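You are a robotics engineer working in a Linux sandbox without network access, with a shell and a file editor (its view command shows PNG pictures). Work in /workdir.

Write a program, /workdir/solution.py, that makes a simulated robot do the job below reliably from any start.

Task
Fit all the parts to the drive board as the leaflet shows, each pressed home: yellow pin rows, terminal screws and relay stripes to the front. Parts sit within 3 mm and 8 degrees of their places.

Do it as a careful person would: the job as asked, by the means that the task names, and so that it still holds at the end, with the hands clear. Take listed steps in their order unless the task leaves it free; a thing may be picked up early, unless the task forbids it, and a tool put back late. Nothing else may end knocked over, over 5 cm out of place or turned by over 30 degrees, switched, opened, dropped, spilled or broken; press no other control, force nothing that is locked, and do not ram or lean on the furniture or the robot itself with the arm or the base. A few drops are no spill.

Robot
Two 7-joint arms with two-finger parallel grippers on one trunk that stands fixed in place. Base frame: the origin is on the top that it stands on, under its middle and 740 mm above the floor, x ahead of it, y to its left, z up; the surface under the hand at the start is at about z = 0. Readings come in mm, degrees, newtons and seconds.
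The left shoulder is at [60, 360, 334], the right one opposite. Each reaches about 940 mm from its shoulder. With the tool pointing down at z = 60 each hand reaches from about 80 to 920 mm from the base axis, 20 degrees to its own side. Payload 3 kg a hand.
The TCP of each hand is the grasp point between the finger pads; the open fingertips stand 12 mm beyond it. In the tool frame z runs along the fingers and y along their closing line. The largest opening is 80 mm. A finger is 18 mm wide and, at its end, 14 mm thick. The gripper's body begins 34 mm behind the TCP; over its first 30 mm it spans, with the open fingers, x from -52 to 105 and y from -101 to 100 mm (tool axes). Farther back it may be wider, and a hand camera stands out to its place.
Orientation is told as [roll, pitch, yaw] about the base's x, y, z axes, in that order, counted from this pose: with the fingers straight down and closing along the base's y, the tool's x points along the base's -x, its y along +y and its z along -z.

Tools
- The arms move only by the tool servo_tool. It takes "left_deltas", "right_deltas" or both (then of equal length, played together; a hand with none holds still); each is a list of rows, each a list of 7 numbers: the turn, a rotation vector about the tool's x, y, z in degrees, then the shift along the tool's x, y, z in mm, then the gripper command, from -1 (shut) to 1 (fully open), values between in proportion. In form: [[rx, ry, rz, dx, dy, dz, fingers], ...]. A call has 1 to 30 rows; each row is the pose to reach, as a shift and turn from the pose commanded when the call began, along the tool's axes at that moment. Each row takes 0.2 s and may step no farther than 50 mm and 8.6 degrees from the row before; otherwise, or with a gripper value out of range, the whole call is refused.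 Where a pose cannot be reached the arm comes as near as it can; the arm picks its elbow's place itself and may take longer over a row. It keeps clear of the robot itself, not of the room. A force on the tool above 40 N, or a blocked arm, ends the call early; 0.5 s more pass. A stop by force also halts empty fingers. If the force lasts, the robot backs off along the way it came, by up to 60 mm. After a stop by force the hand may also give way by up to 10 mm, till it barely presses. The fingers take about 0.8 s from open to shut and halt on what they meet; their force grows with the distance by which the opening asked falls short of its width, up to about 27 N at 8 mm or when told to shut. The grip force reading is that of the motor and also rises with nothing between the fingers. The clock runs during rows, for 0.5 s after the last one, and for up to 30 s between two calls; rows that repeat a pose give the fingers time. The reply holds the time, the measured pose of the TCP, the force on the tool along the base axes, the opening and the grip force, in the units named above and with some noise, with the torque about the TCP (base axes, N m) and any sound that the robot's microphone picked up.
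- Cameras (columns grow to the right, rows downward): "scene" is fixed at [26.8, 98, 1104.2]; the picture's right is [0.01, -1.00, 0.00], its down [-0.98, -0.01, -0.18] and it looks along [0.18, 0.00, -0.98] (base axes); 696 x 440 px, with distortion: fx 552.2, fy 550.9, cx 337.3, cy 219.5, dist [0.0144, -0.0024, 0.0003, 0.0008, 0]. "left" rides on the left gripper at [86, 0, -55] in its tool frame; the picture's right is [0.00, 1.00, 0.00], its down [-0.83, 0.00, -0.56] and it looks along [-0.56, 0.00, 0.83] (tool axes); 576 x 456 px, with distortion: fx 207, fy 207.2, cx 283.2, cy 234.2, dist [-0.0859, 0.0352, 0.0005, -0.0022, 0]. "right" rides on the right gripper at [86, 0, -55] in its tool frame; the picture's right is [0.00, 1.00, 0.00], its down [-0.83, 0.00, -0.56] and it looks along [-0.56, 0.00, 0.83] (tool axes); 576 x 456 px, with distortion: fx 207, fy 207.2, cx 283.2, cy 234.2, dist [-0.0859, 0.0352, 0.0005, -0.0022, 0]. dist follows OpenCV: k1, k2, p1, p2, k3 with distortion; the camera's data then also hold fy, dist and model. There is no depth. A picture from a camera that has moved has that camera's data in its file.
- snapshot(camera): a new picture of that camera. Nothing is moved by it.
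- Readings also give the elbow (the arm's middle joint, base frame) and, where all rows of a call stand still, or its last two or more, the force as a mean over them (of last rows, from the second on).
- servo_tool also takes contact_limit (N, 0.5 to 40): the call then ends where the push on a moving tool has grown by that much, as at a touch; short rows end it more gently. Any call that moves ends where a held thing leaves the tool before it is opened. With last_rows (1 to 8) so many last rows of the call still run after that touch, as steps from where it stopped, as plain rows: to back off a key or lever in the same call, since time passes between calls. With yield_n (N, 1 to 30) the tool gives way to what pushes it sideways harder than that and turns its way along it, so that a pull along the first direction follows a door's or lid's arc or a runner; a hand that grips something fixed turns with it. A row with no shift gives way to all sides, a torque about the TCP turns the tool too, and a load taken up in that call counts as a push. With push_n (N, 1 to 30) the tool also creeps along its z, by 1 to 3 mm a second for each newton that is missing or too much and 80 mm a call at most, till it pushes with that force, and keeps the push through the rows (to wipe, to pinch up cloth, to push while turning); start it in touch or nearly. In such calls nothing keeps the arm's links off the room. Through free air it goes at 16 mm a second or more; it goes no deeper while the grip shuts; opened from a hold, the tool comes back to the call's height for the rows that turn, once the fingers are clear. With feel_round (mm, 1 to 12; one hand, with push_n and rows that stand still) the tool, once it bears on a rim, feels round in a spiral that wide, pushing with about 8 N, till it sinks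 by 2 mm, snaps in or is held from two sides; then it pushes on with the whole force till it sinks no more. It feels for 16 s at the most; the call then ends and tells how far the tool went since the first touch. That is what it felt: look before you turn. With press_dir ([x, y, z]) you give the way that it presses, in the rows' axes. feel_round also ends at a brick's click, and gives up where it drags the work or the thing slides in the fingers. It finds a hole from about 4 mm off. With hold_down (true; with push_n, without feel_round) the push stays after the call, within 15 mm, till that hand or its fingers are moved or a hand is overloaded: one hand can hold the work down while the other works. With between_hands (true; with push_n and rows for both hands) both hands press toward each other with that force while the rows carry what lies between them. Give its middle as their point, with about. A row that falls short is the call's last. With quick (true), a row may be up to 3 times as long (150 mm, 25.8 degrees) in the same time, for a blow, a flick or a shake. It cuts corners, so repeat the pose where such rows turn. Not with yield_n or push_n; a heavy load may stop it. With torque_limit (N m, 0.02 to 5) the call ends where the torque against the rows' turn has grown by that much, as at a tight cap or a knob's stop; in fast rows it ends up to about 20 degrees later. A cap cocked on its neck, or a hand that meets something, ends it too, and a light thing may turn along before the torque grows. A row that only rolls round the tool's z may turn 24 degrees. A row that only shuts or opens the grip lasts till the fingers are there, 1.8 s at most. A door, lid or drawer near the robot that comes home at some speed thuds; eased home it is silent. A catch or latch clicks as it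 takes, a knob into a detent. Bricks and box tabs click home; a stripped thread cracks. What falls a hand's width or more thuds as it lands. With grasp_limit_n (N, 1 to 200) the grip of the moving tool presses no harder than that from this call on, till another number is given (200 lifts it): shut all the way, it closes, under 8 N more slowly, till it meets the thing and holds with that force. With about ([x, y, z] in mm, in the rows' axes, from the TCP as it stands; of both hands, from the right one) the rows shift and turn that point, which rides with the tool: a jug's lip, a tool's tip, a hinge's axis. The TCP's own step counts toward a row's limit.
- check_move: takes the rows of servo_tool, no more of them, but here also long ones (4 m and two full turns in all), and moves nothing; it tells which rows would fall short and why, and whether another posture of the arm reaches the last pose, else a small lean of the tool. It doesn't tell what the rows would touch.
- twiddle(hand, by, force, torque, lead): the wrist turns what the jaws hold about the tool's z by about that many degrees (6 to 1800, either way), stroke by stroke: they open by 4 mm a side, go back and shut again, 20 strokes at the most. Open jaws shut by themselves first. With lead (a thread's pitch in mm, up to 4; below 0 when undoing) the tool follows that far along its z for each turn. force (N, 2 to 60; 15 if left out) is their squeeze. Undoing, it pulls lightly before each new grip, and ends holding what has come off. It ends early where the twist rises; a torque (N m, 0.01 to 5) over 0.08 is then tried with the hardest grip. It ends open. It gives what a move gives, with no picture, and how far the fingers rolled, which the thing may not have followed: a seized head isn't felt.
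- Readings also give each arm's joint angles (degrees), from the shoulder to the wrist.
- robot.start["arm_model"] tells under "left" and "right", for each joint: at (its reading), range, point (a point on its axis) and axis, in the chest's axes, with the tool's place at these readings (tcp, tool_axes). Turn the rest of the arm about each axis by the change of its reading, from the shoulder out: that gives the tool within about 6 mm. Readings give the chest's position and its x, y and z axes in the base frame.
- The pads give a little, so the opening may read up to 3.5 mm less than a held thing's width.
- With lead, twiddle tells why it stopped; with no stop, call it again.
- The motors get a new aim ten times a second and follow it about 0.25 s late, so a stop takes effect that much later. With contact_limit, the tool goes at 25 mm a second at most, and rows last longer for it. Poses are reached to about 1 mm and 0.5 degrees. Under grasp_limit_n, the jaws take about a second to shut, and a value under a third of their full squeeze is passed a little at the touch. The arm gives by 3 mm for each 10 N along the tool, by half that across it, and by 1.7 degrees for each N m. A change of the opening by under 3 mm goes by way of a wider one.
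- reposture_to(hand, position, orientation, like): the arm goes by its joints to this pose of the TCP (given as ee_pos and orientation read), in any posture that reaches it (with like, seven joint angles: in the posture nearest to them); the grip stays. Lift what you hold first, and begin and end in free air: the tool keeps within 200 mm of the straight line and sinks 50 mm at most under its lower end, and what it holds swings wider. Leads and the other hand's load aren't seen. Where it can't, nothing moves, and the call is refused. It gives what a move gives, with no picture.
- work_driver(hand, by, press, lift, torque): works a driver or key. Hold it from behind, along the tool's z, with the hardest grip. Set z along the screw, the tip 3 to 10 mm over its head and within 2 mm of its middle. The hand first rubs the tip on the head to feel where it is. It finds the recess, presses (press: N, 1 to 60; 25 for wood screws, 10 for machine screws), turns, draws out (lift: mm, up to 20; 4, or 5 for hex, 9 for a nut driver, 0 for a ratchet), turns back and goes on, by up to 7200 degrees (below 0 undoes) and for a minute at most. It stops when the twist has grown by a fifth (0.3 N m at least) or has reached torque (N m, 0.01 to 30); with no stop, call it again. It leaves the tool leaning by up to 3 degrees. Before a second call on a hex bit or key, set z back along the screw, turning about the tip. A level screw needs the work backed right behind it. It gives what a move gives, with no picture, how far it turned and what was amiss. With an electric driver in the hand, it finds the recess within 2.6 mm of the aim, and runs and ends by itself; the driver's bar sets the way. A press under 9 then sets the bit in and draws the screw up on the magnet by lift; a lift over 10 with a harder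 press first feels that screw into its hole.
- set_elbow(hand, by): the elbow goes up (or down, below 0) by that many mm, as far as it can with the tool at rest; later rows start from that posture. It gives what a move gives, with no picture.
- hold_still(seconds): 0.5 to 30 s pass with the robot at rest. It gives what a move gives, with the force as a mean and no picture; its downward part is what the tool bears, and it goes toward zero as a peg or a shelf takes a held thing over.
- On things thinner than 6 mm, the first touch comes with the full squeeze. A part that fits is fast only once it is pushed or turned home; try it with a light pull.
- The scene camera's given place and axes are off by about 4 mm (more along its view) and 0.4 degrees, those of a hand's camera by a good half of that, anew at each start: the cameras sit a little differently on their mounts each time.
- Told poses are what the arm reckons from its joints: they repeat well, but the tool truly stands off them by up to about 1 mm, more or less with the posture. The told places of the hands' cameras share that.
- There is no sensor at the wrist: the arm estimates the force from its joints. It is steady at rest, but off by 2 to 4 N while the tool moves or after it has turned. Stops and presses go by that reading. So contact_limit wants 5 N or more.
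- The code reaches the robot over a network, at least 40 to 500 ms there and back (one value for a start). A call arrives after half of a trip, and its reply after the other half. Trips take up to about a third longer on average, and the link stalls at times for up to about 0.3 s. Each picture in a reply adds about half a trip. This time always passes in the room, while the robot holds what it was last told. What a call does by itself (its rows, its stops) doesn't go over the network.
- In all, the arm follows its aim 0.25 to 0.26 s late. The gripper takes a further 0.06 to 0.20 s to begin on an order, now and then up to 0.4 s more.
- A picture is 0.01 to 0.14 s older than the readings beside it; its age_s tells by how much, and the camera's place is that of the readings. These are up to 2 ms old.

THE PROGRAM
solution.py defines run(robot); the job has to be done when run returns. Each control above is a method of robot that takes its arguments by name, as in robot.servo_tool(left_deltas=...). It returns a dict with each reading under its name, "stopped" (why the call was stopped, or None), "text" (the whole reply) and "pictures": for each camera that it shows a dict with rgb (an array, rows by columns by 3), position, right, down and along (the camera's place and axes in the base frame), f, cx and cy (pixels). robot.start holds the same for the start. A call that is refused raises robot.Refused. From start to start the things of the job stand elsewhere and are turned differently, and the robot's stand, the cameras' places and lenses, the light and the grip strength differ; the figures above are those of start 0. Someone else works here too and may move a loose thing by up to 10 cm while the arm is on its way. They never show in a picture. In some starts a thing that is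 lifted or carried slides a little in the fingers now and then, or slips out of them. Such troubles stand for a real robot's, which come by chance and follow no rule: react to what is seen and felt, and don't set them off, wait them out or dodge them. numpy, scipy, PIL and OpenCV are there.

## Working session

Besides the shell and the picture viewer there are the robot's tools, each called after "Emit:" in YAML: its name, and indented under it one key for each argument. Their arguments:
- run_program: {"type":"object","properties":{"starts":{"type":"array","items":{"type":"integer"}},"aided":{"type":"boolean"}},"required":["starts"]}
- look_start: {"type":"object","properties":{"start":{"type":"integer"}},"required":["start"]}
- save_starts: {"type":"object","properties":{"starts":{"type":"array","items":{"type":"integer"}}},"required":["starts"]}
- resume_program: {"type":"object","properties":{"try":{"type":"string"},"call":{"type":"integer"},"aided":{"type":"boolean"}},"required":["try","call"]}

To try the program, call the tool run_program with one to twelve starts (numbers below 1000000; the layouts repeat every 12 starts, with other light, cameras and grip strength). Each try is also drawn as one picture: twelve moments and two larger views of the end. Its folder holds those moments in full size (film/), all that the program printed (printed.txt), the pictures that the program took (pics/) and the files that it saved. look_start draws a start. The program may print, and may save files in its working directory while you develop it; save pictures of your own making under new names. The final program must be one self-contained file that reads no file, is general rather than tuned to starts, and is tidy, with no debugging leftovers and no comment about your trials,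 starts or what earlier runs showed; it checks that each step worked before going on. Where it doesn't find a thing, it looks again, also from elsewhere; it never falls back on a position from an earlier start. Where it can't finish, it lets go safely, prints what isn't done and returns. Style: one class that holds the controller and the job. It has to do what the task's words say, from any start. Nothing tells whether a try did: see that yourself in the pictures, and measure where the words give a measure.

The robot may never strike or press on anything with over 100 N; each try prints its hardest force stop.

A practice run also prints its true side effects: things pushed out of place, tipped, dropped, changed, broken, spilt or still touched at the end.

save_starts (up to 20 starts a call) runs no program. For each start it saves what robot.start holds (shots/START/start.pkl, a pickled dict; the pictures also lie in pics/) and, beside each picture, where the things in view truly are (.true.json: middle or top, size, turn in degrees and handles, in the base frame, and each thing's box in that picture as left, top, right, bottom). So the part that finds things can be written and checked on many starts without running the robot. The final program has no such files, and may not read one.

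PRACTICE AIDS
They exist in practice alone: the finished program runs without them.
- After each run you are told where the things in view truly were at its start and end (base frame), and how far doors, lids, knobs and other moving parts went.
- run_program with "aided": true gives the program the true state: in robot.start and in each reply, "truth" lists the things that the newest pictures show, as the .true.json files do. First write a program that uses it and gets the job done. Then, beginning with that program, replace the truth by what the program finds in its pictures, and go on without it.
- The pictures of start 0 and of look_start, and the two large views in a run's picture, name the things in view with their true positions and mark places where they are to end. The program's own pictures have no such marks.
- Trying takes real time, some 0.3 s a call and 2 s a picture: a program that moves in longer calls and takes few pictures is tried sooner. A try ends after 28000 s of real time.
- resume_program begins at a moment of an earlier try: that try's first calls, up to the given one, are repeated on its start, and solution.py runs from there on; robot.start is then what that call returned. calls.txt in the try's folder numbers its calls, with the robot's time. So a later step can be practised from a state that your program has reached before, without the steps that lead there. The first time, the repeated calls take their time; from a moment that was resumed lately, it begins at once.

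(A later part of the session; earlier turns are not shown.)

```bash
cd /workdir && cat src/d_parts.py src/e_vision.py
```

```text
# ---------------------------------------------------------------- the parts
# A part's frame lies in the middle of its lower end and is turned like the board's when it is fitted.
# Its looks are rows of (colour, x0, x1, y0, y1, z0, z1).

COLOURS = dict(
    blue=(20, 63, 154), purple=(102, 35, 138), beige=(215, 190, 155), red=(150, 12, 10), yellow=(200, 145, 25),
    orange=(225, 98, 18), green=(65, 158, 78), black=(36, 33, 32), silver=(210, 198, 185), gold=(150, 115, 60))
PITCH = 2.54


def block(colour, x, y, length, width, z0, z1):
    return colour, x - length / 2, x + length / 2, y - width / 2, y + width / 2, z0, z1


def module(colour, length, rows, pins, *fittings):
    looks = [block(colour, 0, 0, length, rows + PITCH, 8.5, 10.1)]
    for strip, y in (('yellow', -rows / 2), ('black', rows / 2)):
        looks += [block(strip, 0, y, pins * PITCH, 2.3, *heights) for heights in ((6, 8.5), (10.1, 10.9))]
        looks += [block('gold', (pin - (pins - 1) / 2) * PITCH, y, .7, .7, 0, 6) for pin in range(pins)]
    return looks + [block(*fitting) for fitting in fittings]


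def plug(colour, poles):
    looks = [block(colour, 0, 0, poles * 5 - .2, 12, 8, 20), block(colour, 0, -1, poles * 5 - 1.6, 5, 0, 8),
             block(colour, 0, 2.5, poles * 5 - 4.6, 2, 0, 8)]
    for x in (np.arange(poles) - (poles - 1) / 2) * 5:
        looks += [block('silver', x, -6.3, 3, .8, 13.2, 16), block('black', x, 1.35, 3, 4.3, 20, 20.05),
                  block('silver', x, 2.3, 2.6, 1.4, 20, 20.1)]
    return looks


def fuse(colour):
    return [block(colour, 0, 0, 18.5, 3.9, 6.5, 17.2), block(colour, 0, 0, 18.5, 5.3, 17.2, 18.7),
            block('silver', -4.6, 0, 5.2, .6, 0, 6.5), block('silver', 4.6, 0, 5.2, .6, 0, 6.5)]


def relay():
    return [block('black', 0, 0, 15.2, 22.8, 9, 35), block('silver', 0, -8, 13.5, 4.8, 35, 35.1),
            block('silver', 0, 7.5, 6.3, .8, 0, 9), block('silver', 0, .5, 6.3, .8, 0, 9),
            block('gold', -4.5, -7, .8, 4.8, 0, 9), block('gold', 4.5, -7, .8, 4.8, 0, 9),
            *[block('silver', x, y, length, 3.5, 35, 35.1) for x, length in ((-2.5, 4.8), (3.4, 2.4)) for y in (0, 5.6)]]


LOOKS = {  # those that are easiest to tell come first
    'green terminal plug': plug('green', 3),
    'blue processor module': module('blue', 45, 22.86, 16, ('black', 2, 0, 9, 9, 10.1, 11.5),
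                                    ('silver', -19.4, 0, 7.4, 9, 10.1, 13), ('silver', -9, 3.9, 3.7, 3.4, 10.1, 11.3)),
    'purple gyro module': module('purple', 21, 15.24, 7, ('black', -4, 0, 4.1, 4.6, 10.1, 11)),
    'blue blade fuse': fuse('blue'), 'yellow blade fuse': fuse('yellow'), 'orange terminal plug': plug('orange', 2),
    'white radio module': module('beige', 30, 17.78, 10, ('silver', -5, 0, 16, 12.2, 10.1, 12.5)),
    'red blade fuse': fuse('red'), 'black relay': relay(),
    'red driver module': module('red', 20.6, 12.7, 8, ('silver', -2, 0, 9, 9, 10.1, 12.7),
                                *[('silver', 2 * fin - 2, 0, 1, 9, 12.7, 22.3) for fin in range(-2, 3)],
                                ('silver', 7.2, 0, 2.7, 2.7, 10.1, 11.4))}


def spread_directions(count):
    height = 1 - (2 * np.arange(count) + 1) / count
    angle = np.arange(count) * np.pi * (3 - np.sqrt(5))
    return np.column_stack([np.sqrt(1 - height ** 2) * f(angle) for f in (np.cos, np.sin)] + [height])


SIGHTS = spread_directions(150)


def rests_of(corners):
    """The directions that point up when a body rests on level ground; its corners are told from its centre."""
    planes = np.unique(ConvexHull(corners).equations.round(3), axis=0)
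    feet = -planes[:, :3] * planes[:, 3:]
    ups = -unit(planes[(feet @ planes[:, :3].T + planes[:, 3]).max(1) < .05, :3])
    ups = ups[np.argsort(-(ups @ corners.T).min(1))]
    return ups[~np.tril(ups @ ups.T > .99, -1).any(1)]


@functools.cache
def model_of(name):
    """A part's blocks, and spots on its surface with the area that each shows from every side."""
    looks = LOOKS[name]
    spans = np.array([row[1:] for row in looks], np.float32).reshape(-1, 3, 2)
    low, high = spans[..., 0], spans[..., 1]
    model = Record(name=name, low=low, high=high, middle=(low.min(0) + high.max(0)) / 2,
                   colours=np.array([list(COLOURS).index(row[0]) for row in looks]),
                   corners=(low + high)[:, None] / 2 + CORNERS * (high - low)[:, None] / 2)
    model.radius = np.linalg.norm(model.corners - model.middle, axis=-1).max()
    model.boxes = boxes_of(np.c_[low.min(0), high.max(0)])
    model.blocks = boxes_of(spans)
    model.twins = [np.eye(4)] + [turn(Z, 180)] * ('fuse' in name)
    model.stem = low[low[:, 2] > 0, 2].min()  # how far it may stand in a socket or in a pad's slot
    model.body = boxes_of(spans[low[:, 2] > 0])
    model.centre = np.average((low + high) / 2, 0, (high - low).prod(1))
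    model.rests = rests_of(model.corners.reshape(-1, 3) - model.centre)
    spots = []
    for index, axis, side in itertools.product(range(len(looks)), range(3), (-1, 1)):
        size = high[index] - low[index]
        counts = np.where(np.arange(3) == axis, 1, np.ceil(size / (model.radius / 6.5))).astype(int)
        shares = (np.indices(counts).reshape(3, -1).T + .5) / counts
        shares[:, axis] = .5 + .51 * side
        area = size.prod() / size[axis] / len(shares)
        if np.median(size) > 1 and area > .5:
            spots += [(low[index] + share * size, side * area * np.eye(3)[axis], index) for share in shares]
    spots, normals, owners = (np.array(column) for column in zip(*spots))
    shown = np.maximum(SIGHTS @ normals.T, 0)
    for index in set(owners):
        enter, leave = ray_spans(spots, SIGHTS[:, None], low[index], high[index])
        shown[enter < leave] = 0
    seen = shown.any(0)
    model.spots, model.shown = spots[seen].astype(np.float32), shown[:, seen].astype(np.float32)
    model.spot_colours, model.area = model.colours[owners[seen]], shown.sum(1).mean()
    return model


# ---------------------------------------------------------------- telling colours apart

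HUE_BINS, LIGHT_BINS = 72, 12
HUE_STEP, LIGHT_STEP, DARK = .02, .28, 30.


def hue_of(rgb):
    red, green, blue = np.moveaxis(np.asarray(rgb, np.float32), -1, 0)
    light = red + green + blue + DARK
    return (red - green) / light, ((red + green) / 2 - blue) / light, np.log(light / DARK)


def colour_bins(rgb):
    a, b, light = hue_of(rgb)
    index = (a / HUE_STEP + HUE_BINS / 2, b / HUE_STEP + HUE_BINS / 2, light / LIGHT_STEP)
    return np.ravel_multi_index([i.astype(int) for i in index], (HUE_BINS, HUE_BINS, LIGHT_BINS), mode='clip')


def colour_shares(rgb):
    """The share that every colour bin has of some pixels."""
    counts = np.bincount(colour_bins(rgb), minlength=HUE_BINS ** 2 * LIGHT_BINS).astype(np.float32)
    return ndimage.gaussian_filter(counts.reshape(HUE_BINS, HUE_BINS, LIGHT_BINS), (1, 1, .8)).ravel() / (len(rgb) + 1)


@functools.cache
def colour_chances():
    """For each of the parts' colours, the chance of every colour bin, in any light and with any sheen."""
    luck = np.random.default_rng(0).normal(size=(50000, 6))
    light = .35 * np.exp(.6 * luck[:, :1] + .04 * luck[:, 1:4])
    sheen = 22 * np.exp(luck[:, 4:5] + (.12 + .3 * luck[:, 5:]) * (1, 0, -.4))
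    return np.array([colour_shares(np.minimum((rgb + sheen) * light, 255)) for rgb in COLOURS.values()])


def colour_evidence(rgb, surroundings):
    """For each of the parts' colours, how much likelier every pixel is that colour than its surroundings."""
    bins, rare = colour_bins(rgb), 3e-5
    return np.clip(np.log((colour_chances()[:, bins] + rare) / (colour_shares(surroundings)[bins] + 2 * rare)), -2, 2)


# ---------------------------------------------------------------- finding a part's pose

COARSE, FINE = (3., 2.2, 2.2, 1.5), (1.3,) * 3 + (.7,) * 4  # the blur, in pixels, of each round of aligning


def cast(patch, pose, low, high, depth):
    """Draws boxes of a frame into the patch's depths; returns the number of the face at each pixel, or -1."""
    to_boxes = (inverse(pose) @ patch.pose).astype(np.float32)
    corners = carry(inverse(to_boxes), (low + high)[:, None] / 2 + CORNERS * (high - low)[:, None] / 2)
    pixels = corners[..., :2] / np.maximum(corners[..., 2:], 1e-3) * patch.focal + patch.half
    frames = np.clip(np.c_[pixels.min(1), pixels.max(1) + 1], 0, len(depth)).astype(int)
    inverted = 1 / (np.tensordot(to_boxes[:3, :3], patch.rays, 1) + np.float32(1e-9))
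    low, high = ((bound - to_boxes[:3, 3]).astype(np.float32)[..., None, None] for bound in (low, high))
    faces = np.full(depth.shape, -1)
    for index, (x0, y0, x1, y1) in enumerate(frames):
        if x0 < x1 and y0 < y1:
            a, b = low[index] * inverted[:, y0:y1, x0:x1], high[index] * inverted[:, y0:y1, x0:x1]
            enters = np.minimum(a, b)
            enter = enters.max(0)
            hit = (enter < np.minimum(np.maximum(a, b).min(0), depth[y0:y1, x0:x1])) & (enter > 0)
            np.copyto(depth[y0:y1, x0:x1], enter, where=hit)
            np.copyto(faces[y0:y1, x0:x1], 3 * index + np.where(enters[2] == enter, 2, enters[1] == enter), where=hit)
    return faces


def patch_of(view, middle, radius, others, step=.42):
    """What a view shows round a point, as if the camera were aimed at it, with the depth of known boxes."""
    along = middle - view.pose[:3, 3]
    distance, half = np.linalg.norm(along), int(radius / step)
    right = unit(np.cross(view.pose[:3, :3] @ (.3, 1, 0), along))
    patch = Record(pose=view.pose.copy(), half=half, step=step, focal=distance / step)
    patch.pose[:3, :3] = np.column_stack([right, np.cross(unit(along), right), unit(along)])
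    rows, columns = (np.indices((2 * half + 1,) * 2) - half) / patch.focal
    patch.rays = np.array([columns, rows, np.ones_like(rows)], np.float32)
    pixels = project(view, carry(patch.pose, np.moveaxis(patch.rays, 0, -1)))
    patch.rgb = cv2.remap(view.rgb, pixels.astype(np.float32), None, cv2.INTER_CUBIC, borderMode=cv2.BORDER_REPLICATE)
    patch.valid = in_sight(view, pixels)
    patch.tone = np.sqrt(patch.rgb + np.float32(12))
    patch.softness = .7 / np.clip(np.linalg.norm(pixels[half, half] - pixels[half, half + 1]), .1, 1.4)
    wide = project(view, carry(patch.pose, np.moveaxis(patch.rays[:, ::2, ::2], 0, -1) * (1.5, 1.5, 1)))
    ring = (np.hypot(rows, columns)[::2, ::2] * patch.focal > .55 * half) & in_sight(view, wide)
    patch.evidence = colour_evidence(blurred(patch.rgb, .7), sample(view.rgb, wide)[ring]) * patch.valid
    patch.depth = np.full(rows.shape, 1e4, np.float32)
    patch.regions = np.zeros(rows.shape, int)
    for pose, size in zip(*others):
        faces = cast(patch, pose, -size[None], size[None], patch.depth)
        patch.regions[faces >= 0] = faces[faces >= 0] + patch.regions.max() + 1
    patch.regions = np.unique(patch.regions, return_inverse=True)[1].reshape(rows.shape)
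    return patch


def blurred(image, spread):
    return cv2.GaussianBlur(image, None, spread)


def spots_seen(model, rotations, middles, patch):
    """For many poses of a part: the pixel of each of its spots, the area that it shows, and whether it is unhidden."""
    axes, away = patch.pose[:3, :3].astype(np.float32), (middles - patch.pose[:3, 3]).astype(np.float32)
    local = (axes.T @ rotations) @ (model.spots - model.middle).T + (away @ axes)[..., None]
    scale = np.float32(patch.focal) / local[:, 2]
    column, row = (np.clip(local[:, i] * scale + (patch.half + .5), 0, 2 * patch.half).astype(int) for i in (0, 1))
    pixel = row * len(patch.depth) + column
    sight = (np.einsum('nij,ni->nj', rotations, away) @ SIGHTS.T).argmin(1)
    return pixel, model.shown[sight], local[:, 2] < patch.depth.take(pixel) + 2


def colour_scores(model, rotations, middles, patches, maps):
    """For many poses of a part, the evidence of its colours where it would be seen."""
    scores = 0.
    for patch, evidence in zip(patches, maps):
        pixel, area, unhidden = spots_seen(model, rotations, middles, patch)
        scores = scores + dot(area, np.where(unhidden, evidence.take(model.spot_colours * patch.depth.size + pixel), -.7))
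    return scores / len(patches)


def allowed_sinking(model, uprightness, ground):
    """How far a part may stand in ground of some height: pads and sockets take its stem."""
    return model.stem * (uprightness > .9) * (ground > 10) * (np.abs(ground - BOARD_HEIGHT) > 5)


def misplacement(model, pose, others):
    """How far a part would float or be sunk, beyond the doubt of a fit."""
    gap, body_gap = (tool_gap(pose[None], boxes, others)[0] for boxes in (model.blocks, model.body))
    may_sink = allowed_sinking(model, pose[2, 2], ground_under(carry(pose, model.middle), others))
    return max(gap - 2, -(body_gap if may_sink else gap) - 2, 0)


def likely_poses(model, patches, middle, others, random, count, resting):
    """The poses near a point that best explain the colours seen, among those that rest level or among all."""
    rotations = np.array([(turn(Z, yaw) @ leaning(up, Z))[:3, :3] for up in model.rests for yaw in range(0, 360, 20)]
                         if resting else Rotation.random(250, random).as_matrix(), np.float32)
    middles, hull = np.tile(middle, (len(rotations), 1)), (model.corners.reshape(-1, 3) - model.middle).T
    for stage, (reach, swing, kept) in enumerate(((2, 10, 100), (1.2, 7, 40), (.8, 4, 24), (.4, 2.5, count))):
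        maps = [np.array([blurred(layer, reach / patch.step * .6) for layer in patch.evidence]) for patch in patches]
        if stage == 0:
            spots = middle + random.uniform(-8, 8, (600, 3))
            scores = colour_scores(model, rotations[random.integers(len(rotations), size=600)], spots, patches, maps)
            middles[:] = np.median(spots[np.argsort(-scores)[:12]], 0)
        tries = max(4, 500 // len(rotations))
        for _ in range(4):
            steps = random.normal(size=(len(rotations), tries, 6)) * random.uniform(.3, 1, (len(rotations), tries, 1))
            steps[:, 0] = steps[..., :2 * resting] = 0
            turns = Rotation.from_rotvec(steps.reshape(-1, 6)[:, :3] * swing, degrees=True).as_matrix()
            rotations = turns.astype(np.float32) @ rotations.repeat(tries, 0)
            middles = (middles[:, None] + steps[..., 3:] * reach).reshape(-1, 3)
            ground = np.maximum(ground_under(middles, others), 0) if resting else -20
            floor = ground - 1.5 - allowed_sinking(model, rotations[:, 2, 2], ground)
            middles[:, 2] = np.maximum(middles[:, 2], floor - (rotations[:, 2] @ hull).min(1))
            scores = colour_scores(model, rotations, middles, patches, maps)
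            best = scores.reshape(-1, tries).argmax(1) + np.arange(0, len(scores), tries)
            rotations, middles, scores = rotations[best], middles[best], scores[best]
        order = np.argsort(-scores)
        alike = np.einsum('aij,bij->ab', rotations[order], rotations[order]) > 1 + 2 * np.cos(np.radians(20))
        order = order[~np.tril(alike, -1).any(1)][:kept]
        rotations, middles = rotations[order], middles[order]
    return rotations, middles


def standing_poses(model, patches, middle, others, count):
    """The upright poses near a point in which the part's light and dark spots best match those seen."""
    places = plane(shift(middle), 12, 12, 1.7).reshape(-1, 3) * (1, 1, 0)
    grounds = np.unique(np.maximum(ground_under(places + middle * Z, others), 0).round())
    heights = np.unique([grounds, grounds - allowed_sinking(model, 1, grounds)]) + model.middle[2]
    middles = (places + heights[:, None, None] * Z).reshape(-1, 3)
    own, lights = hue_of(list(COLOURS.values()))[2][model.spot_colours], [hue_of(patch.rgb)[2] for patch in patches]
    found = []
    for yaw in range(0, 360, 15):
        rotations, scores = np.tile(np.float32(turn(Z, yaw)[:3, :3]), (len(middles), 1, 1)), 0.
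        for patch, light in zip(patches, lights):
            pixel, area, _ = spots_seen(model, rotations, middles, patch)
            a, b = (values - (dot(area, values) / area.sum(1))[:, None]
                    for values in (own, blurred(light, .8 / patch.step).take(pixel)))
            scores = scores + dot(area, a * b) / np.sqrt(dot(area, a * a) * dot(area, b * b + .01) + 1)
        found.append((-scores.max(), yaw, rotations[0], middles[scores.argmax()]))
    return [np.array(column) for column in zip(*sorted(found)[:count])][2:]


def poses_of(model, rotations, middles):
    poses = np.tile(np.eye(4), (len(rotations), 1, 1))
    poses[:, :3, :3], poses[:, :3, 3] = rotations, middles
    return poses @ shift(-model.middle)


def first_guesses(model, patches, middle, others, random, count):
    """Poses to begin a fit from, each with whether it rests level. A black part is also told by its print."""
    found = [(likely_poses(model, patches, middle, others, random, count, True), True),
             (likely_poses(model, patches, middle, others, random, round(.4 * count), False), False)]
    if model.name.startswith('black'):
        found.append((standing_poses(model, patches, middle, others, round(.3 * count)), True))
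    return [(pose, resting) for places, resting in found for pose in poses_of(model, *places)]


def painted(tone, valid, regions):
    """A patch as it would look with these regions, each in the smoothly changing tone that it shows."""
    cell, count = 5, regions.max() + 1
    rims = cv2.morphologyEx(regions.astype(np.uint8), cv2.MORPH_GRADIENT, np.ones((3, 3), np.uint8)) > 0
    cells = np.arange(len(regions)) // cell
    size = cells[-1] + 1
    slots = ((cells[:, None] * size + cells) * count + regions).ravel()
    weights = (np.where(rims, .15, 1.) * valid + 1e-4).ravel()
    sums = [np.bincount(slots, weights * layer, size * size * count) for layer in (1, *tone.reshape(len(slots), -1).T)]
    sums = [blurred(layer.reshape(size, size, count).astype(np.float32), 1.3).ravel()[slots] for layer in sums]
    return (np.stack(sums[1:], -1) / sums[0][:, None]).reshape(tone.shape)


def drawn(model, pose, patch):
    """The part's colour at each pixel (or -1), the depths, and the patch's regions with the part in it."""
    depth = patch.depth + np.float32(1.5)
    faces = cast(patch, pose, model.low, model.high, depth)
    kinds = np.unique(model.colours, return_inverse=True)[1]
    regions = np.where(faces < 0, patch.regions, patch.regions.max() + 1 + 3 * kinds[faces // 3] + faces % 3)
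    return np.where(faces < 0, -1, model.colours[faces // 3]), depth, regions


def aligned(model, pose, patches, spreads, doubt, axes=np.eye(4)):
    """Moves a pose till the part's edges lie on those seen. The doubt holds it back, round and along some axes."""
    moved, hold = np.zeros(6), np.diag(1 / np.square(doubt))
    for spread in spreads:
        curvature, slope = hold.copy(), -hold @ moved
        pivot = shift(carry(pose, model.middle) - axes[:3, 3]) @ axes
        for patch in patches:
            colours, depth, regions = drawn(model, pose, patch)
            tone = np.dstack([patch.tone, .5 * patch.evidence[model.colours[0]]])
            guess = painted(tone, patch.valid, regions)
            np.maximum(guess[..., 3], .5, out=guess[..., 3], where=colours == model.colours[0])
            np.minimum(guess[..., 3], 0, out=guess[..., 3], where=colours < 0)
            guess = blurred(guess, np.hypot(spread, patch.softness))
            window = np.ones((2 * int(spread + patch.softness + .8) + 1,) * 2, np.uint8)
            nearest = cv2.erode(np.where(colours < 0, np.float32(1e5), depth), window)
            used = (nearest < cv2.erode(patch.depth, window) + 1.5) & patch.valid
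            if used.sum() < 50:
                continue
            miss = (blurred(tone, spread) - guess)[used]
            across, down = (cv2.Sobel(guess, -1, *way, scale=1 / 8)[used] for way in ((1, 0), (0, 1)))
            rays, distance = patch.rays[:, used].T, nearest[used][:, None]
            to_pivot = inverse(pivot) @ patch.pose
            pull = np.stack([-across, -down, across * rays[:, :1] + down * rays[:, 1:2]], -1)
            pull = (pull * (patch.focal / distance)[..., None]) @ to_pivot[:3, :3].T
            arms = np.radians(carry(to_pivot, rays * distance))[:, None]
            rates = np.concatenate([np.cross(arms, pull), pull], -1)
            squares = dot(miss, miss)
            weights = 1 / (squares + 4 * np.median(squares) + .5 * (dot(across, across) + dot(down, down)) + .01)
            weighted = (rates * weights[:, None, None] / 30).reshape(-1, 6).T
            curvature += weighted @ rates.reshape(-1, 6)
            slope += weighted @ miss.ravel() * 1.6
        step = np.linalg.solve(curvature, slope)
        step /= max(1, np.abs(step / (5, 5, 5, 1, 1, 1)).max())
        moved += step
        pose = pivot @ nudge(step) @ inverse(pivot) @ pose
    return pose


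def judged(model, pose, patches):
    """How well a pose explains the patches, by edges and by colours."""
    edges = colour = area = 0.
    for patch in patches:
        colours, _, regions = drawn(model, pose, patch)
        seen = blurred(patch.tone, .7)
        misses = [seen - blurred(painted(patch.tone, patch.valid, split), np.hypot(.7, patch.softness))
                  for split in (patch.regions, regions)]
        without, with_part = (np.log(dot(miss, miss) + .3) for miss in misses)
        edges += (without - with_part)[patch.valid].sum()
        shown = (colours >= 0) & patch.valid
        colour += np.take_along_axis(patch.evidence, colours[None], 0)[0][shown].sum()
        area += shown.sum()
    return Record(model=model, pose=pose, middle=carry(pose, model.middle), edges=edges / (area + 50),
                  colour=colour / (area + 50), score=(edges + colour) * patches[0].step ** 2 / len(patches))


def glimpsed(model, views, middle, others, random):
    """A rough fit of a part that lies somewhere near a point, with its merit."""
    patches = [patch_of(view, middle, model.radius + 12, others, .9) for view in views]
    poses = [aligned(model, pose, patches, (1.5, 1.5, 1, .7), (.01 if resting else 10,) * 2 + (30, 10, 10, 10))
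             for pose, resting in first_guesses(model, patches, middle, others, random, 2)]
    fits = [judged(model, pose, patches) for pose in poses]
    for fit in fits:
        fit.score /= 1 + (misplacement(model, fit.pose, others) / 6) ** 2
    best = max(fits, key=lambda fit: fit.score)
    best.merit = best.score / model.area * np.clip(.3 + best.colour / 4, .1, .5)
    return best


def turned_by(model, a, b):
    """The angle between two poses of a part, less a half turn where that makes no difference."""
    return min(difference(a, b @ twin)[1] for twin in model.twins)


def fitted(model, views, middle, others, random, expected=()):
    """The best fit of a part that lies near a point, with the share of its score that a rival pose gets.

    Poses that rest level or are expected are favoured; those that float or sink are not.
    """
    patches = [patch_of(view, middle, model.radius + 8, others) for view in views]

    def fit_from(pose, resting, spreads):
        pose = aligned(model, pose, patches, spreads, (.01 if resting else 30,) * 2 + (30, 10, 10, 10))
        fit = judged(model, pose, patches)
        fit.amiss = misplacement(model, pose, others)
        fit.resting = bool(resting and carry(pose, model.corners)[..., 2].min() < ground_under(fit.middle, others) + 2)
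        foreseen = any(np.less(difference(pose, other), (3, 15)).all() for other in expected)
        fit.score += abs(fit.score) * (.12 * fit.resting + .15 * foreseen - .05 * fit.amiss)
        return fit

    def ranked(fits):
        return sorted(fits, key=lambda fit: -fit.score)

    def refined(fits):
        return [fit_from(fit.pose, fit.resting, FINE) for fit in ranked(fits)[:3]]

    fits = refined([fit_from(*guess, COARSE) for guess in first_guesses(model, patches, middle, others, random, 10)]
                   + [fit_from(pose, pose[2, 2] > .999, FINE) for pose in expected])
    best = ranked(fits)[0]
    fits += [fit_from(best.pose @ about(model.middle, turn(Z, 180)), best.resting, FINE), fit_from(best.pose, False, FINE)]
    if not ranked(fits)[0].resting:  # a part that leans on something takes a wider search
        guesses = poses_of(model, *likely_poses(model, patches, middle, others, random, 24, False))
        fits += refined([fit_from(pose, False, 2 * COARSE) for pose in guesses])
        flips = [about(model.centre, turn(axis, 180)) for axis in (X, Y)]
        tips = [about(model.centre * (1, 1, .7) + side * model.radius * np.cross(axis, Z), turn(axis, 35))
                for axis in (X, Y, -X, -Y) for side in (-.35, .35)]
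        for turns in (flips, tips):
            fits += refined([fit_from(pose, False, 2 * COARSE) for pose in ranked(fits)[0].pose @ turns])
    best = ranked(fits)[0]
    rivals = [fit.score for fit in fits if turned_by(model, fit.pose, best.pose) > 35]
    best.rival = max(rivals, default=0) / max(best.score, 1)
    return best
```

```bash
cd /workdir && cat src/f_room.py src/g_grasps.py
```

```text
# ---------------------------------------------------------------- the table and what stands on it

MAP_STEP = 4.
TALLEST = 280
PARTS_HEIGHT = 44
PAD_HEIGHT = 14.5
WALL_GAP = 15.


def table_cells(height, step=MAP_STEP):
    """A level grid of points over all that the arms can reach."""
    return plane(shift(400, 100, height), 520, 900, step)


def disc(width, step=MAP_STEP):
    return cv2.getStructuringElement(cv2.MORPH_ELLIPSE, (int(width / step) | 1,) * 2)


def opened(mask, width, step=MAP_STEP):
    """The mask without what is narrower than a width."""
    return cv2.morphologyEx(mask.astype(np.uint8), cv2.MORPH_OPEN, disc(width, step)) > 0


def closed(mask, width, step=MAP_STEP):
    return ~opened(~mask, width, step)


def pieces(mask):
    """The connected pieces of a mask, the largest first."""
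    labels, count = ndimage.label(mask)
    return [labels == k + 1 for k in np.argsort(-np.bincount(labels.ravel())[1:])]


def rectangle(points):
    """The pose and the half sizes of the least level rectangle round some points, its long side along x."""
    (x, y), size, angle = cv2.minAreaRect(points[:, :2].astype(np.float32))
    return shift(x, y, 0) @ turn(Z, angle + 90 * (size[0] < size[1])), np.sort(size)[::-1] / 2


def masked(view, boxes, spheres=()):
    """The view without what some boxes and the arms' spheres hide."""
    eye, rays = view.pose[:3, 3], unit(view.lens.rays[2::4, 2::4] @ view.pose[:3, :3].T)
    hidden = np.isfinite(ray_reach(eye, rays, boxes))
    for centres in spheres:
        tangents = np.sqrt(np.abs(dot(centres - eye, centres - eye) - (SPHERE_RADIUS + 6) ** 2))
        hidden |= (rays @ (centres - eye).T > tangents).any(-1)
    hidden = cv2.resize(hidden.astype(np.float32), view.lens.size) > 0
    return Record(**{**vars(view), 'clear': view.clear * ~hidden})


def tints(view):
    """How blue, how green and how light each pixel is."""
    a, b, light = hue_of(blurred(view.rgb.astype(np.float32), 1.))
    return -a - b, b / 2 - .75 * a, light


def share(views, pictures, points, unseen=0.):
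    """At each point of a grid, the mean of the pictures that show it, near ones weighing more."""
    total, weight = 1e-12 * unseen, 1e-12
    for view, picture in zip(views, pictures):
        pixels = project(view, points)
        near = in_sight(view, pixels) / dot(points - view.pose[:3, 3], points - view.pose[:3, 3])
        total, weight = total + near * sample(picture.astype(np.float32), pixels), weight + near
    return total / weight


def table_tints(views):
    """The views' tints, told from the table's, which is the bluest of the large pale surfaces that a camera sees."""
    blue, green, light = np.stack([tints(view) for view in views], 1)
    pale = (np.abs(green) < .045) & (blue < .24) & (light > 1.7) & np.array([view.clear > 0 for view in views])
    for hand in {view.hand for view in views}:
        own = np.array([view.hand == hand for view in views])
        table = pale[own] & (blue[own] > np.percentile(blue[own][pale[own]], 92) - .05)
        blue[own] -= np.median(blue[own][table])
        green[own] -= np.median(green[own][table])
    return zip(blue, green, light)


def table_pictures(views):
    """Where each view shows the bare table."""
    pictures = []
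    for blue, green, light in table_tints(views):
        alike = (blue > -.055) & (blue < .13) & (np.abs(blurred(green, 1.5)) < .022)
        even = cv2.morphologyEx(light, cv2.MORPH_GRADIENT, disc(3, 1)) < .22
        pictures.append(opened(alike & even, 7, 1))
    return pictures


def edge_near(views, pictures, pose, reach):
    """How far along a pose's x the pictures rise most steeply, all along a reach of its y."""
    profile = np.median(share(views, pictures, plane(pose, 14, reach, .5)), 0)
    return ndimage.gaussian_filter1d(profile, 3, order=1).argmax() / 2 - 14


def find_walls(views):
    """The table, and walls just beyond its far edge and its ends."""
    cells = table_cells(0)
    table = opened(share(views, table_pictures(views), cells) > .5, 30)
    xs, ys = cells[0, table.sum(0) * MAP_STEP > 50, 0], cells[table.sum(1) * MAP_STEP > 100, 0, 1]
    far, left, right = xs.max(initial=650) + 8, ys.max(initial=520), ys.min(initial=-760) - 18
    left += 5.3 + edge_near(views, [-tints(view)[0] for view in views], shift(350, left + 4, 0) @ turn(Z, 90), 200)
    return boxes_of([(-900, 1500, -1500, left, -200, 0), (far, 1500, -1500, 1500, 0, 2000),
                     (-900, 1500, left + WALL_GAP, 1500, -200, 2000), (-900, 1500, -1500, right, 0, 2000)])


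def find_board(views):
    """The rough pose of the one green face of the board's size, or None."""
    cells = table_cells(BOARD_HEIGHT)
    green = share(views, [tints(view)[1] > .08 for view in views], cells) > .5
    for piece in pieces(opened(closed(green, 24), 60)):
        pose, half = rectangle(cells[piece])
        if np.abs(half - BOARD_HALF).max() < 12:
            return shift(0, 0, BOARD_HEIGHT) @ pose @ turn(Z, 180 * (pose[0, 1] < 0))
    return None


def find_pads(views):
    """The pink foam pads."""
    blues, greens, _ = zip(*table_tints(views))
    pictures = [(green < -.018) & (green > -.13) & (blue < -.04) & (blue > -.45) for blue, green in zip(blues, greens)]
    cells, pads = table_cells(PAD_HEIGHT), []
    for piece in pieces(opened(closed(share(views, pictures, cells) > .4, 30), 100)):
        near = plane(shift(cells[piece].mean(0)), 130, 130, 1.)
        pink = share(views, pictures, near)
        pink = opened(closed(opened(pink > .65 * np.median(pink[70:190, 70:190]), 9, 1), 40, 1), 40, 1)
        for pose, (x, y) in (rectangle(near[top]) for top in pieces(pink)[:1]):
            sides = [half + edge_near(views, blues, pose @ turn(Z, angle) @ shift(half, 0, PAD_HEIGHT), 60)
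                     for angle, half in ((180, x), (0, x), (270, y), (90, y))]
            pads.append(boxes_of([(*np.multiply(sides, (-1, 1, -1, 1)), 0, PAD_HEIGHT)], pose))
    return joined(*pads)


def covered(cells, boxes, rim):
    """Which points of a grid lie within a rim of some boxes."""
    return (sphere_gaps(cells, rim, boxes) <= 0).any(-1)


def blocks_over(points, top):
    """Boxes that cover a patch of points closely."""
    pose, half = rectangle(points)
    local = carry(inverse(pose), points)[:, :2]
    if np.linalg.norm(local[:, None] - CORNERS[::2, :2] * half, axis=-1).min(0).max() < 70:
        return boxes_of([(*np.c_[-half - 2, half + 2].ravel(), 0, top)], pose)
    return joined(blocks_over(points[local[:, 0] < 0], top), blocks_over(points[local[:, 0] >= 0], top))


def lean_of(views, details, foot):
    """How far the front of a wide thing leans back for each mm of height: where the views agree on its print."""
    front = table_cells(0)[foot.any(1), foot.argmax(1)[foot.any(1)]]
    leans, heights, agreement = np.arange(0, .6, .04), np.arange(30., 200, 4)[:, None, None], []
    for lean in leans:
        places = [project(view, front + heights * (Z + lean * X)) for view in views]
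        seen = np.array([sample(detail, at) * in_sight(view, at) for view, detail, at in zip(views, details, places)])
        alike, most = ((values.sum(0) ** 2 - (values ** 2).sum(0)).sum() for values in (seen, np.abs(seen)))
        agreement.append(alike / (most + 1))
    return leans[np.argmax(agreement)] if max(agreement) > 1.3 * np.median(agreement) else 0.


def find_clutter(views, known):
    """Boxes, layer on layer, round whatever else hides the table from the views and is larger than a part."""
    views = [masked(view, known) for view in views]
    pictures, cells, layer = table_pictures(views), table_cells(1), 40
    details = [blurred(light, 1.) - blurred(light, 6.) for _, _, light in map(tints, views)]

    def hidden(height):
        return share(views, pictures, table_cells(height), unseen=height == 0) < .27

    table = cells[opened(share(views, pictures, cells) > .5, 30)]
    on_table = ((cells >= table.min(0) - (0, 100, 0)) & (cells <= table.max(0) + (300, 100, 0))).all(-1)
    feet = hidden(0) & on_table & ~covered(cells, known, 20)
    standing = ndimage.binary_propagation(opened(feet, 38) & hidden(layer), mask=opened(feet, 38))
    wide = [foot for foot in pieces(opened(standing, 100)) if foot.any(1).sum() * MAP_STEP > 350]
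    wide, boxes = [(foot, lean_of(views, details, foot)) for foot in wide], []
    for height in range(0, TALLEST, layer):
        if height > layer:
            standing &= closed(hidden(height), 30)
        for foot, lean in wide:
            edge = ndimage.binary_dilation(foot, iterations=8) & feet
            standing &= ~edge | (edge.cumsum(1) * MAP_STEP > .9 * lean * height)
        boxes += [blocks_over(cells[piece], height + layer) for piece in pieces(opened(standing, 10))]
    return joined(*boxes)


def find_bare(views, pads, others):
    """Points of the table and of each pad round which the ground is even."""
    rough = [cv2.morphologyEx(tints(view)[2], cv2.MORPH_GRADIENT, disc(3, 1)) > .25 for view in views]
    levels = []
    for height, width, some in ((0, 44, np.s_[::4, ::4]), (PAD_HEIGHT, 28, np.s_[::2, ::2])):
        cells = table_cells(height)
        even = cv2.erode((share(views, rough, cells, unseen=1) < .25).astype(np.uint8), disc(width)) > 0
        levels.append(cells[some][even[some] & (cells[some][..., 0] > 140)])
    on_pads = sphere_gaps(levels[1], 1, (pads[0], pads[1] - (22, 22, 0))) <= 0
    return [levels[0][~covered(levels[0], joined(pads, others), 45)], *[levels[1][on_pad] for on_pad in on_pads.T]]


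def sightings(views, board, hiding):
    """For each kind of part, the spots where the views agree on a small patch of its colours, and how plainly."""
    step, heights = 2.5, np.array([3, 10, 17, 24, 31])
    cells = plane(shift(board[0, 3] + 20, board[1, 3] - 60, 0), 320, 500, step)
    totals = np.full((len(heights), *cells.shape[:2], len(COLOURS)), -.04, np.float32)
    weights = np.full_like(totals[..., :1], .02)
    for view in views:
        view, away = masked(view, hiding), cells - view.pose[:3, 3]
        evidence = np.dstack(colour_evidence(blurred(view.rgb, .6), view.rgb[view.clear > 0]))
        for total, weight, height in zip(totals, weights, heights):
            pixels = project(view, cells + height * Z)
            near = (in_sight(view, pixels) * (1e5 / dot(away, away)) ** 2)[..., None].astype(np.float32)
            total += near * sample(evidence, pixels)
            weight += near
    layers = np.array([blurred(layer, 1.1) for layer in totals / weights])
    best, found = layers.max(0), {}
    ends = [(turn(Z, angle)[:2, 0] * 32 / step).round().astype(int) for angle in range(0, 180, 30)]
    lines = np.max([np.minimum(np.roll(best, end, (0, 1)), np.roll(best, -end, (0, 1))) for end in ends], 0)
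    for name in LOOKS:
        first, second = model_of(name).colours[:2]
        plainness = np.minimum((best - lines)[..., first], 1 + cv2.dilate((best - lines)[..., second], disc(22, step)))
        plainness = blurred(plainness, model_of(name).radius / 4 / step)
        peaks = (plainness == cv2.dilate(plainness, disc(30, step))) & (plainness > .6)
        found[name] = cells[peaks] + heights[layers[:, peaks, first].argmax(0), None] * Z, plainness[peaks]
    ends = carry(board, np.array(list(itertools.product((-133, 133), range(-77, 78, 22), [0]))))
    points, plainness = found['black relay']  # it doesn't stand out on the dark ends of the board's base plate
    return {**found, 'black relay': (np.r_[points, ends], np.r_[plainness, np.full(len(ends), 1.5)])}


# ---------------------------------------------------------------- ways to hold a part

HOVER = 30.  # how far over its place a part is taken up or brought in
WEAK = 5.  # the weakness of a grasp that holds a part by a corner or by its pins
FINGER_CORNERS = np.array([(-9, 0, FINGER_END, 1), (9, 0, FINGER_END, 1)], np.float32)
HAND_CORNERS = np.array([pose @ (*corner * half, 1) for pose, half in zip(*HAND_BODY) for corner in CORNERS], np.float32)


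@functools.lru_cache(2)
def grasps_of(name):
    """Poses of the tool in a part's frame that hold it, with the width and the weakness of each.

    Those that are turned alike share a number, their way. The lever is how far the hold is off the part's axis.
    """
    model, found = model_of(name), []
    for side in (shift(model.middle) @ pose for pose in (turn(Z, 90), np.eye(4), turn(X, 90))):
        low, high = (bound(carry(inverse(side), model.corners), 1) for bound in (np.min, np.max))
        cells = plane(turn(X, 90), model.radius, model.radius, .8).reshape(-1, 3)
        over = ((cells[:, None] >= low - .1) & (cells[:, None] < high + .1))[..., ::2].all(-1)
        cells, over = cells[over.any(1)].astype(np.float32), over[over.any(1)]
        faces = np.where(over, np.array([high[:, 1], -low[:, 1]], np.float32)[:, None], -99).max(-1)[:, None]
        for angle in range(0, 360, 5):
            across, _, along = carry(turn(Y, -angle), cells).astype(np.float32).T
            places = plane(shift(0, 0, along.min() + 2) @ turn(X, 90), np.abs(across).max() + 7, 12, 1.)[:, ::2]
            places = places.reshape(-1, 3).astype(np.float32)
            within = np.minimum(9 - np.abs(across - places[:, :1]), FINGER_END - along + places[:, 2:])
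            reach = np.where(within > -1.5, faces, -99).max(-1)
            touch = np.clip(within / 2 + .25, 0, 1) * ((faces > reach[..., None] - 1).all(0) & (along > places[:, 2:] - 6))
            firm = touch.sum(1) > 4
            places, reach, touch = places[firm], reach[:, firm], touch[firm]
            places[:, 1] = (reach[0] - reach[1]) / 2
            lever = np.linalg.norm(carry(side, touch @ cells / touch.sum(1)[:, None])[:, :2], axis=1)
            for flip in (0, 180):
                poses = np.tile(turn(Z, flip), (len(places), 1, 1))
                poses[:, :3, 3] = places
                found.append(dict(poses=side @ turn(Y, angle) @ poses, width=reach.sum(0), lever=lever,
                                  weakness=15 / np.sqrt(touch.sum(1)), way=np.full(len(places), len(found))))
    return Record(**{key: np.concatenate([some[key] for some in found]).astype(np.float32) for key in found[0]})


@functools.cache
def landings_of(name):
    """Ways to set a part down: the direction that is up when it is let go, and the one when it has come to rest."""
    model = model_of(name)
    corners = model.corners.reshape(-1, 3) - model.centre

    def settled(up):
        for _ in range(60):
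            ups = unit(up + .03 * SIGHTS)
            up = ups[(ups @ corners.T).min(1).argmax()]
        return (model.rests @ up).argmax()

    landings = [(up, up) for index, up in enumerate(model.rests)
                if all(settled(unit(up + .1 * way)) == index for way in (X, Y, Z, -X, -Y, -Z))]
    for axis in (X, Y, -X, -Y):
        ups = [turn(axis, angle)[2, :3] for angle in range(0, 140, 5)]
        ends = [settled(up) for up in ups]
        landings += [(ups[k - 2], model.rests[ends[k - 2]]) for k in range(4, len(ups))
                     if ends[k - 4] == ends[k - 1] != ends[k]]
    return sorted(landings, key=lambda landing: -landing[0][2] - 2 * landing[1][2])


def site_of(model, pose, obstacles, in_socket=False, skew=0):
    """A place of a part, with the cost of each grasp there as far as it is known.

    With a skew, the grasps are turned about the upright by that angle and take the part by its corners.
    """
    grasps, corners = grasps_of(model.name), carry(pose, model.corners.reshape(-1, 3))
    pose = about(carry(pose, model.centre), turn(Z, skew)) @ pose
    ups = np.einsum('i,nij->nj', pose[2].astype(np.float32), grasps.poses)
    usable = (ups[:, 2] < -.33) & ((FINGER_CORNERS @ ups.T).min(0) > corners[:, 2].min() - 1)
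    usable[usable] = (HAND_CORNERS @ ups[usable].T).min(0) > 0
    costs = (np.arccos(np.clip(-ups[:, 2], -1, 1)) / .8) ** 2 + grasps.lever / (4 if in_socket else 30) + abs(skew) / 30
    return Record(pose=pose, corners=corners, obstacles=within_reach(obstacles, pose[:3, 3], 230), grasps=grasps,
                  costs=np.where(usable, costs, np.inf).astype(np.float16), openings=np.zeros(len(costs), np.float16),
                  in_socket=in_socket, skew=skew, strains={})


def finger_gap(tools, openings, obstacles):
    """For N poses of the tool, each with its own opening, the gap between the fingers and some boxes."""
    poses, halves = finger_boxes(0)
    poses = np.tile(poses, (len(tools), 1, 1, 1))
    poses[..., 1, 3] += np.sign(poses[..., 1, 3]) * openings[:, None] / 2
    return box_gap(tools[:, None] @ poses, halves, obstacles, 3)


def check_room(site, index):
    """Adds the want of room to the costs of some grasps at a site, and chooses how far the fingers open."""
    tools = site.pose @ site.grasps.poses[index]
    near, raised = within_reach(site.obstacles, site.pose[:3, 3], 110), shift(0, 0, 3) @ tools

    def cost(gap, least, ample, weight):
        return np.where(gap < least, np.inf, weight * np.maximum(1 - gap / ample, 0) ** 2)

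    spans = 2 * np.abs(site.corners @ tools[:, :3, 1].T - dot(tools[:, :3, 1], tools[:, :3, 3])).max(0)
    openings = spans + np.array([(7, 5) if site.in_socket else (11, 7, 4)]).T
    open_costs = [cost(finger_gap(raised, opening, near), .6, 3, 4) + .5 * k ** 2 for k, opening in enumerate(openings)]
    site.openings[index] = np.choose(np.argmin(open_costs, 0), openings)
    body = tool_gap(tools, HAND_BODY, site.obstacles, 12)
    site.costs[index] += (np.min(open_costs, 0) + cost(body, .3, 12, 3) + cost(body, .3, 2.5, 6)
                          + cost(finger_gap(tools, site.grasps.width[index] - 3 * site.in_socket, near), .1, 3, .5))


def approach(site, index):
    """The tool's pose over a site and at it."""
    tool = site.pose @ site.grasps.poses[index]
    tool[:3, :3] = Rotation.from_matrix(tool[:3, :3]).as_matrix()
    return shift(HOVER * unit(Z - tool[:3, 1] * tool[2, 1])) @ tool, tool


def tools_at(point, angles):
    """N poses of the tool at a point, from their yaw, pitch and roll."""
    tools = np.tile(shift(point), (len(angles), 1, 1))
    tools[:, :3, :3] = Rotation.from_euler('ZYX', angles, degrees=True).as_matrix()
    return tools @ DOWN


def strokes_for(thing, push, obstacles, starts, follow, random):
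    """Ways to push a part along with one fingertip: the cost, the tool's first pose and the opening, the best first.

    The search starts from some rows of the tool's angles and the arm's joints. It lets the joints follow the tool
    by a function that also tells the arm's ease.
    """
    model, way, obstacles = thing.model, unit(push), within_reach(obstacles, thing.middle, 230)
    frame = shift(carry(thing.pose, model.centre)) @ leaning(X, way)
    cells = plane(frame @ shift(-40, 0, 0) @ turn(Y, 90), model.radius, model.radius, 1.).reshape(-1, 3)
    cells = cells[np.isfinite(ray_reach(cells, way + 0 * cells, placed(thing.pose, model.blocks)))]

    def rated(trials, stages):
        """A trial is a row of the tool's angles, the tip's place, the opening signed for the finger, and the joints."""
        tools, tips, openings = tools_at(0, trials[:, :3]), carry(frame, trials[:, 3:6]), np.abs(trials[:, 6])
        axes, sideways = tools[:, :3, :3], np.copysign(openings / 2 + 7, trials[:, 6])
        tools[:, :3, 3] = tips - axes[..., 2] * FINGER_END - axes[..., 1] * sideways[:, None]
        met = np.less(*ray_spans((cells - tips[:, None]) @ axes, (way @ axes)[:, None], (-8, -6, -20), (8, 6, -1)))
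        aside = np.linalg.norm(met @ carry(inverse(frame), cells)[:, 1:], axis=1) / (met.sum(1) + 1e-9)
        slightness, askew = 15 / np.sqrt(met.sum(1) + 1) + aside / 2, 1 - np.abs(way @ axes)[:, :2].max(1)
        track = [shift(share * push) @ tools for share in np.linspace(0, 1, stages)]
        fingers = np.min([finger_gap(stage, openings, obstacles) for stage in track], 0)
        body = np.min([tool_gap(stage, HAND_BODY, obstacles, 12) for stage in track], 0)
        trials[:, 7:], ease = follow(trials[:, 7:], np.array([shift(0, 0, HOVER) @ tools, tools, shift(40 * way) @ tools]))
        astray = (1 - met.sum(1) / 2) * np.linalg.norm(trials[:, 4:6], axis=1) / 4
        faults = np.maximum((.6 - fingers, 1.5 - body, 2.5 - finger_gap(tools, openings, thing.boxes),
                             40 * (askew - .3), astray, (2.5 - ease) / 4), 0).sum(0)
        costs = np.where(faults < .1, slightness + 30 * askew + 3 * (1 - body / 12) ** 2, np.inf)
        return faults + np.maximum(slightness, 4) / 20 + askew, costs, tools, openings

    low, high = np.array([(-999, -55, -40, -model.radius - 14, -12, -10, -79), (999, 55, 40, -10, 12, 10, 79)])
    starts = random.choice(starts, 120)
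    best = np.c_[starts[:, :3], random.uniform(low, high, (120, 7))[:, 3:], starts[:, 3:]]
    scales = np.outer(np.linspace(0, 1, 8), (3, 2, 2, 1, 1, 1, 8) + 7 * (2,))
    for spread in np.geomspace(3, .3, 80):
        trials = best[:, None] + random.normal(size=(len(best), *scales.shape)) * spread * scales
        trials[..., :7] = np.clip(trials[..., :7], low, high)
        ratings = rated(trials.reshape(-1, 14), 1)[0].reshape(len(best), -1)
        kept = np.argsort(ratings.min(1))[:max(len(best) * 15 // 16, 16)]
        best = trials[kept, ratings[kept].argmin(1)]
    return sorted((stroke for stroke in zip(*rated(best, 8)[1:]) if stroke[0] < np.inf), key=lambda stroke: stroke[0])


def fall_along(model, track, obstacles):
    """How far the ground falls under a part that slides through some poses; endless where something is in the way."""
    gaps = tool_gap(shift(0, 0, 2) @ track, model.blocks, obstacles)
    levels = ground_under(track[:, :3, :3] @ model.middle + track[:, :3, 3], obstacles)
    return np.ptp(levels.clip(0)) if gaps.min() > min(gaps[0], 0) - .5 else np.inf


def drags_for(thing, obstacles, random):
    """Ways of the shut fingertips that come down on a part and draw it over level ground, if it rests there.

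    They may lean, but not on a tall part, which would tip over.
    """
    model, centre = thing.model, carry(thing.pose, thing.model.centre)
    blocks, heights = placed(thing.pose, model.blocks), carry(thing.pose, model.corners)[..., 2]
    resting = (model.rests @ thing.pose[2, :3]).max() > .99 and abs(heights.min() - ground_under(centre, obstacles)) < 2
    lean, lifts = 25 * (np.ptp(heights) < 15), np.array([shift(0, 0, lift) for lift in np.arange(25, 0, -.3)])
    trials = random.uniform((0, -lean, 0, 10, -100), (360, lean, 360, 120, 100), (2000 * resting, 5))
    for yaw, pitch, heading, length, twist in trials:
        tool = tools_at(centre, [(yaw, pitch, 0)])[0]
        tools = lifts @ tool @ shift(np.clip(60 * tool[2, 0], -8, 8), 0, -FINGER_END)
        start = tools[(tool_gap(tools, finger_boxes(0), blocks, 1) <= 0).argmax()]
        end = shift(length * turn(Z, heading)[:3, 0]) @ about(centre, turn(Z, twist)) @ start
        track = np.array([start, *between([start, end], 5., 8.)])
        if (tool_gap(track, HAND_BODY, obstacles, 5).min() > 4 and tool_gap(track, finger_boxes(0), obstacles, 2).min() > 1
                and fall_along(model, track @ inverse(start) @ thing.pose, obstacles) < 1):
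            yield [shift(0, 0, HOVER) @ start, start, end, shift(0, 0, HOVER) @ end]
```

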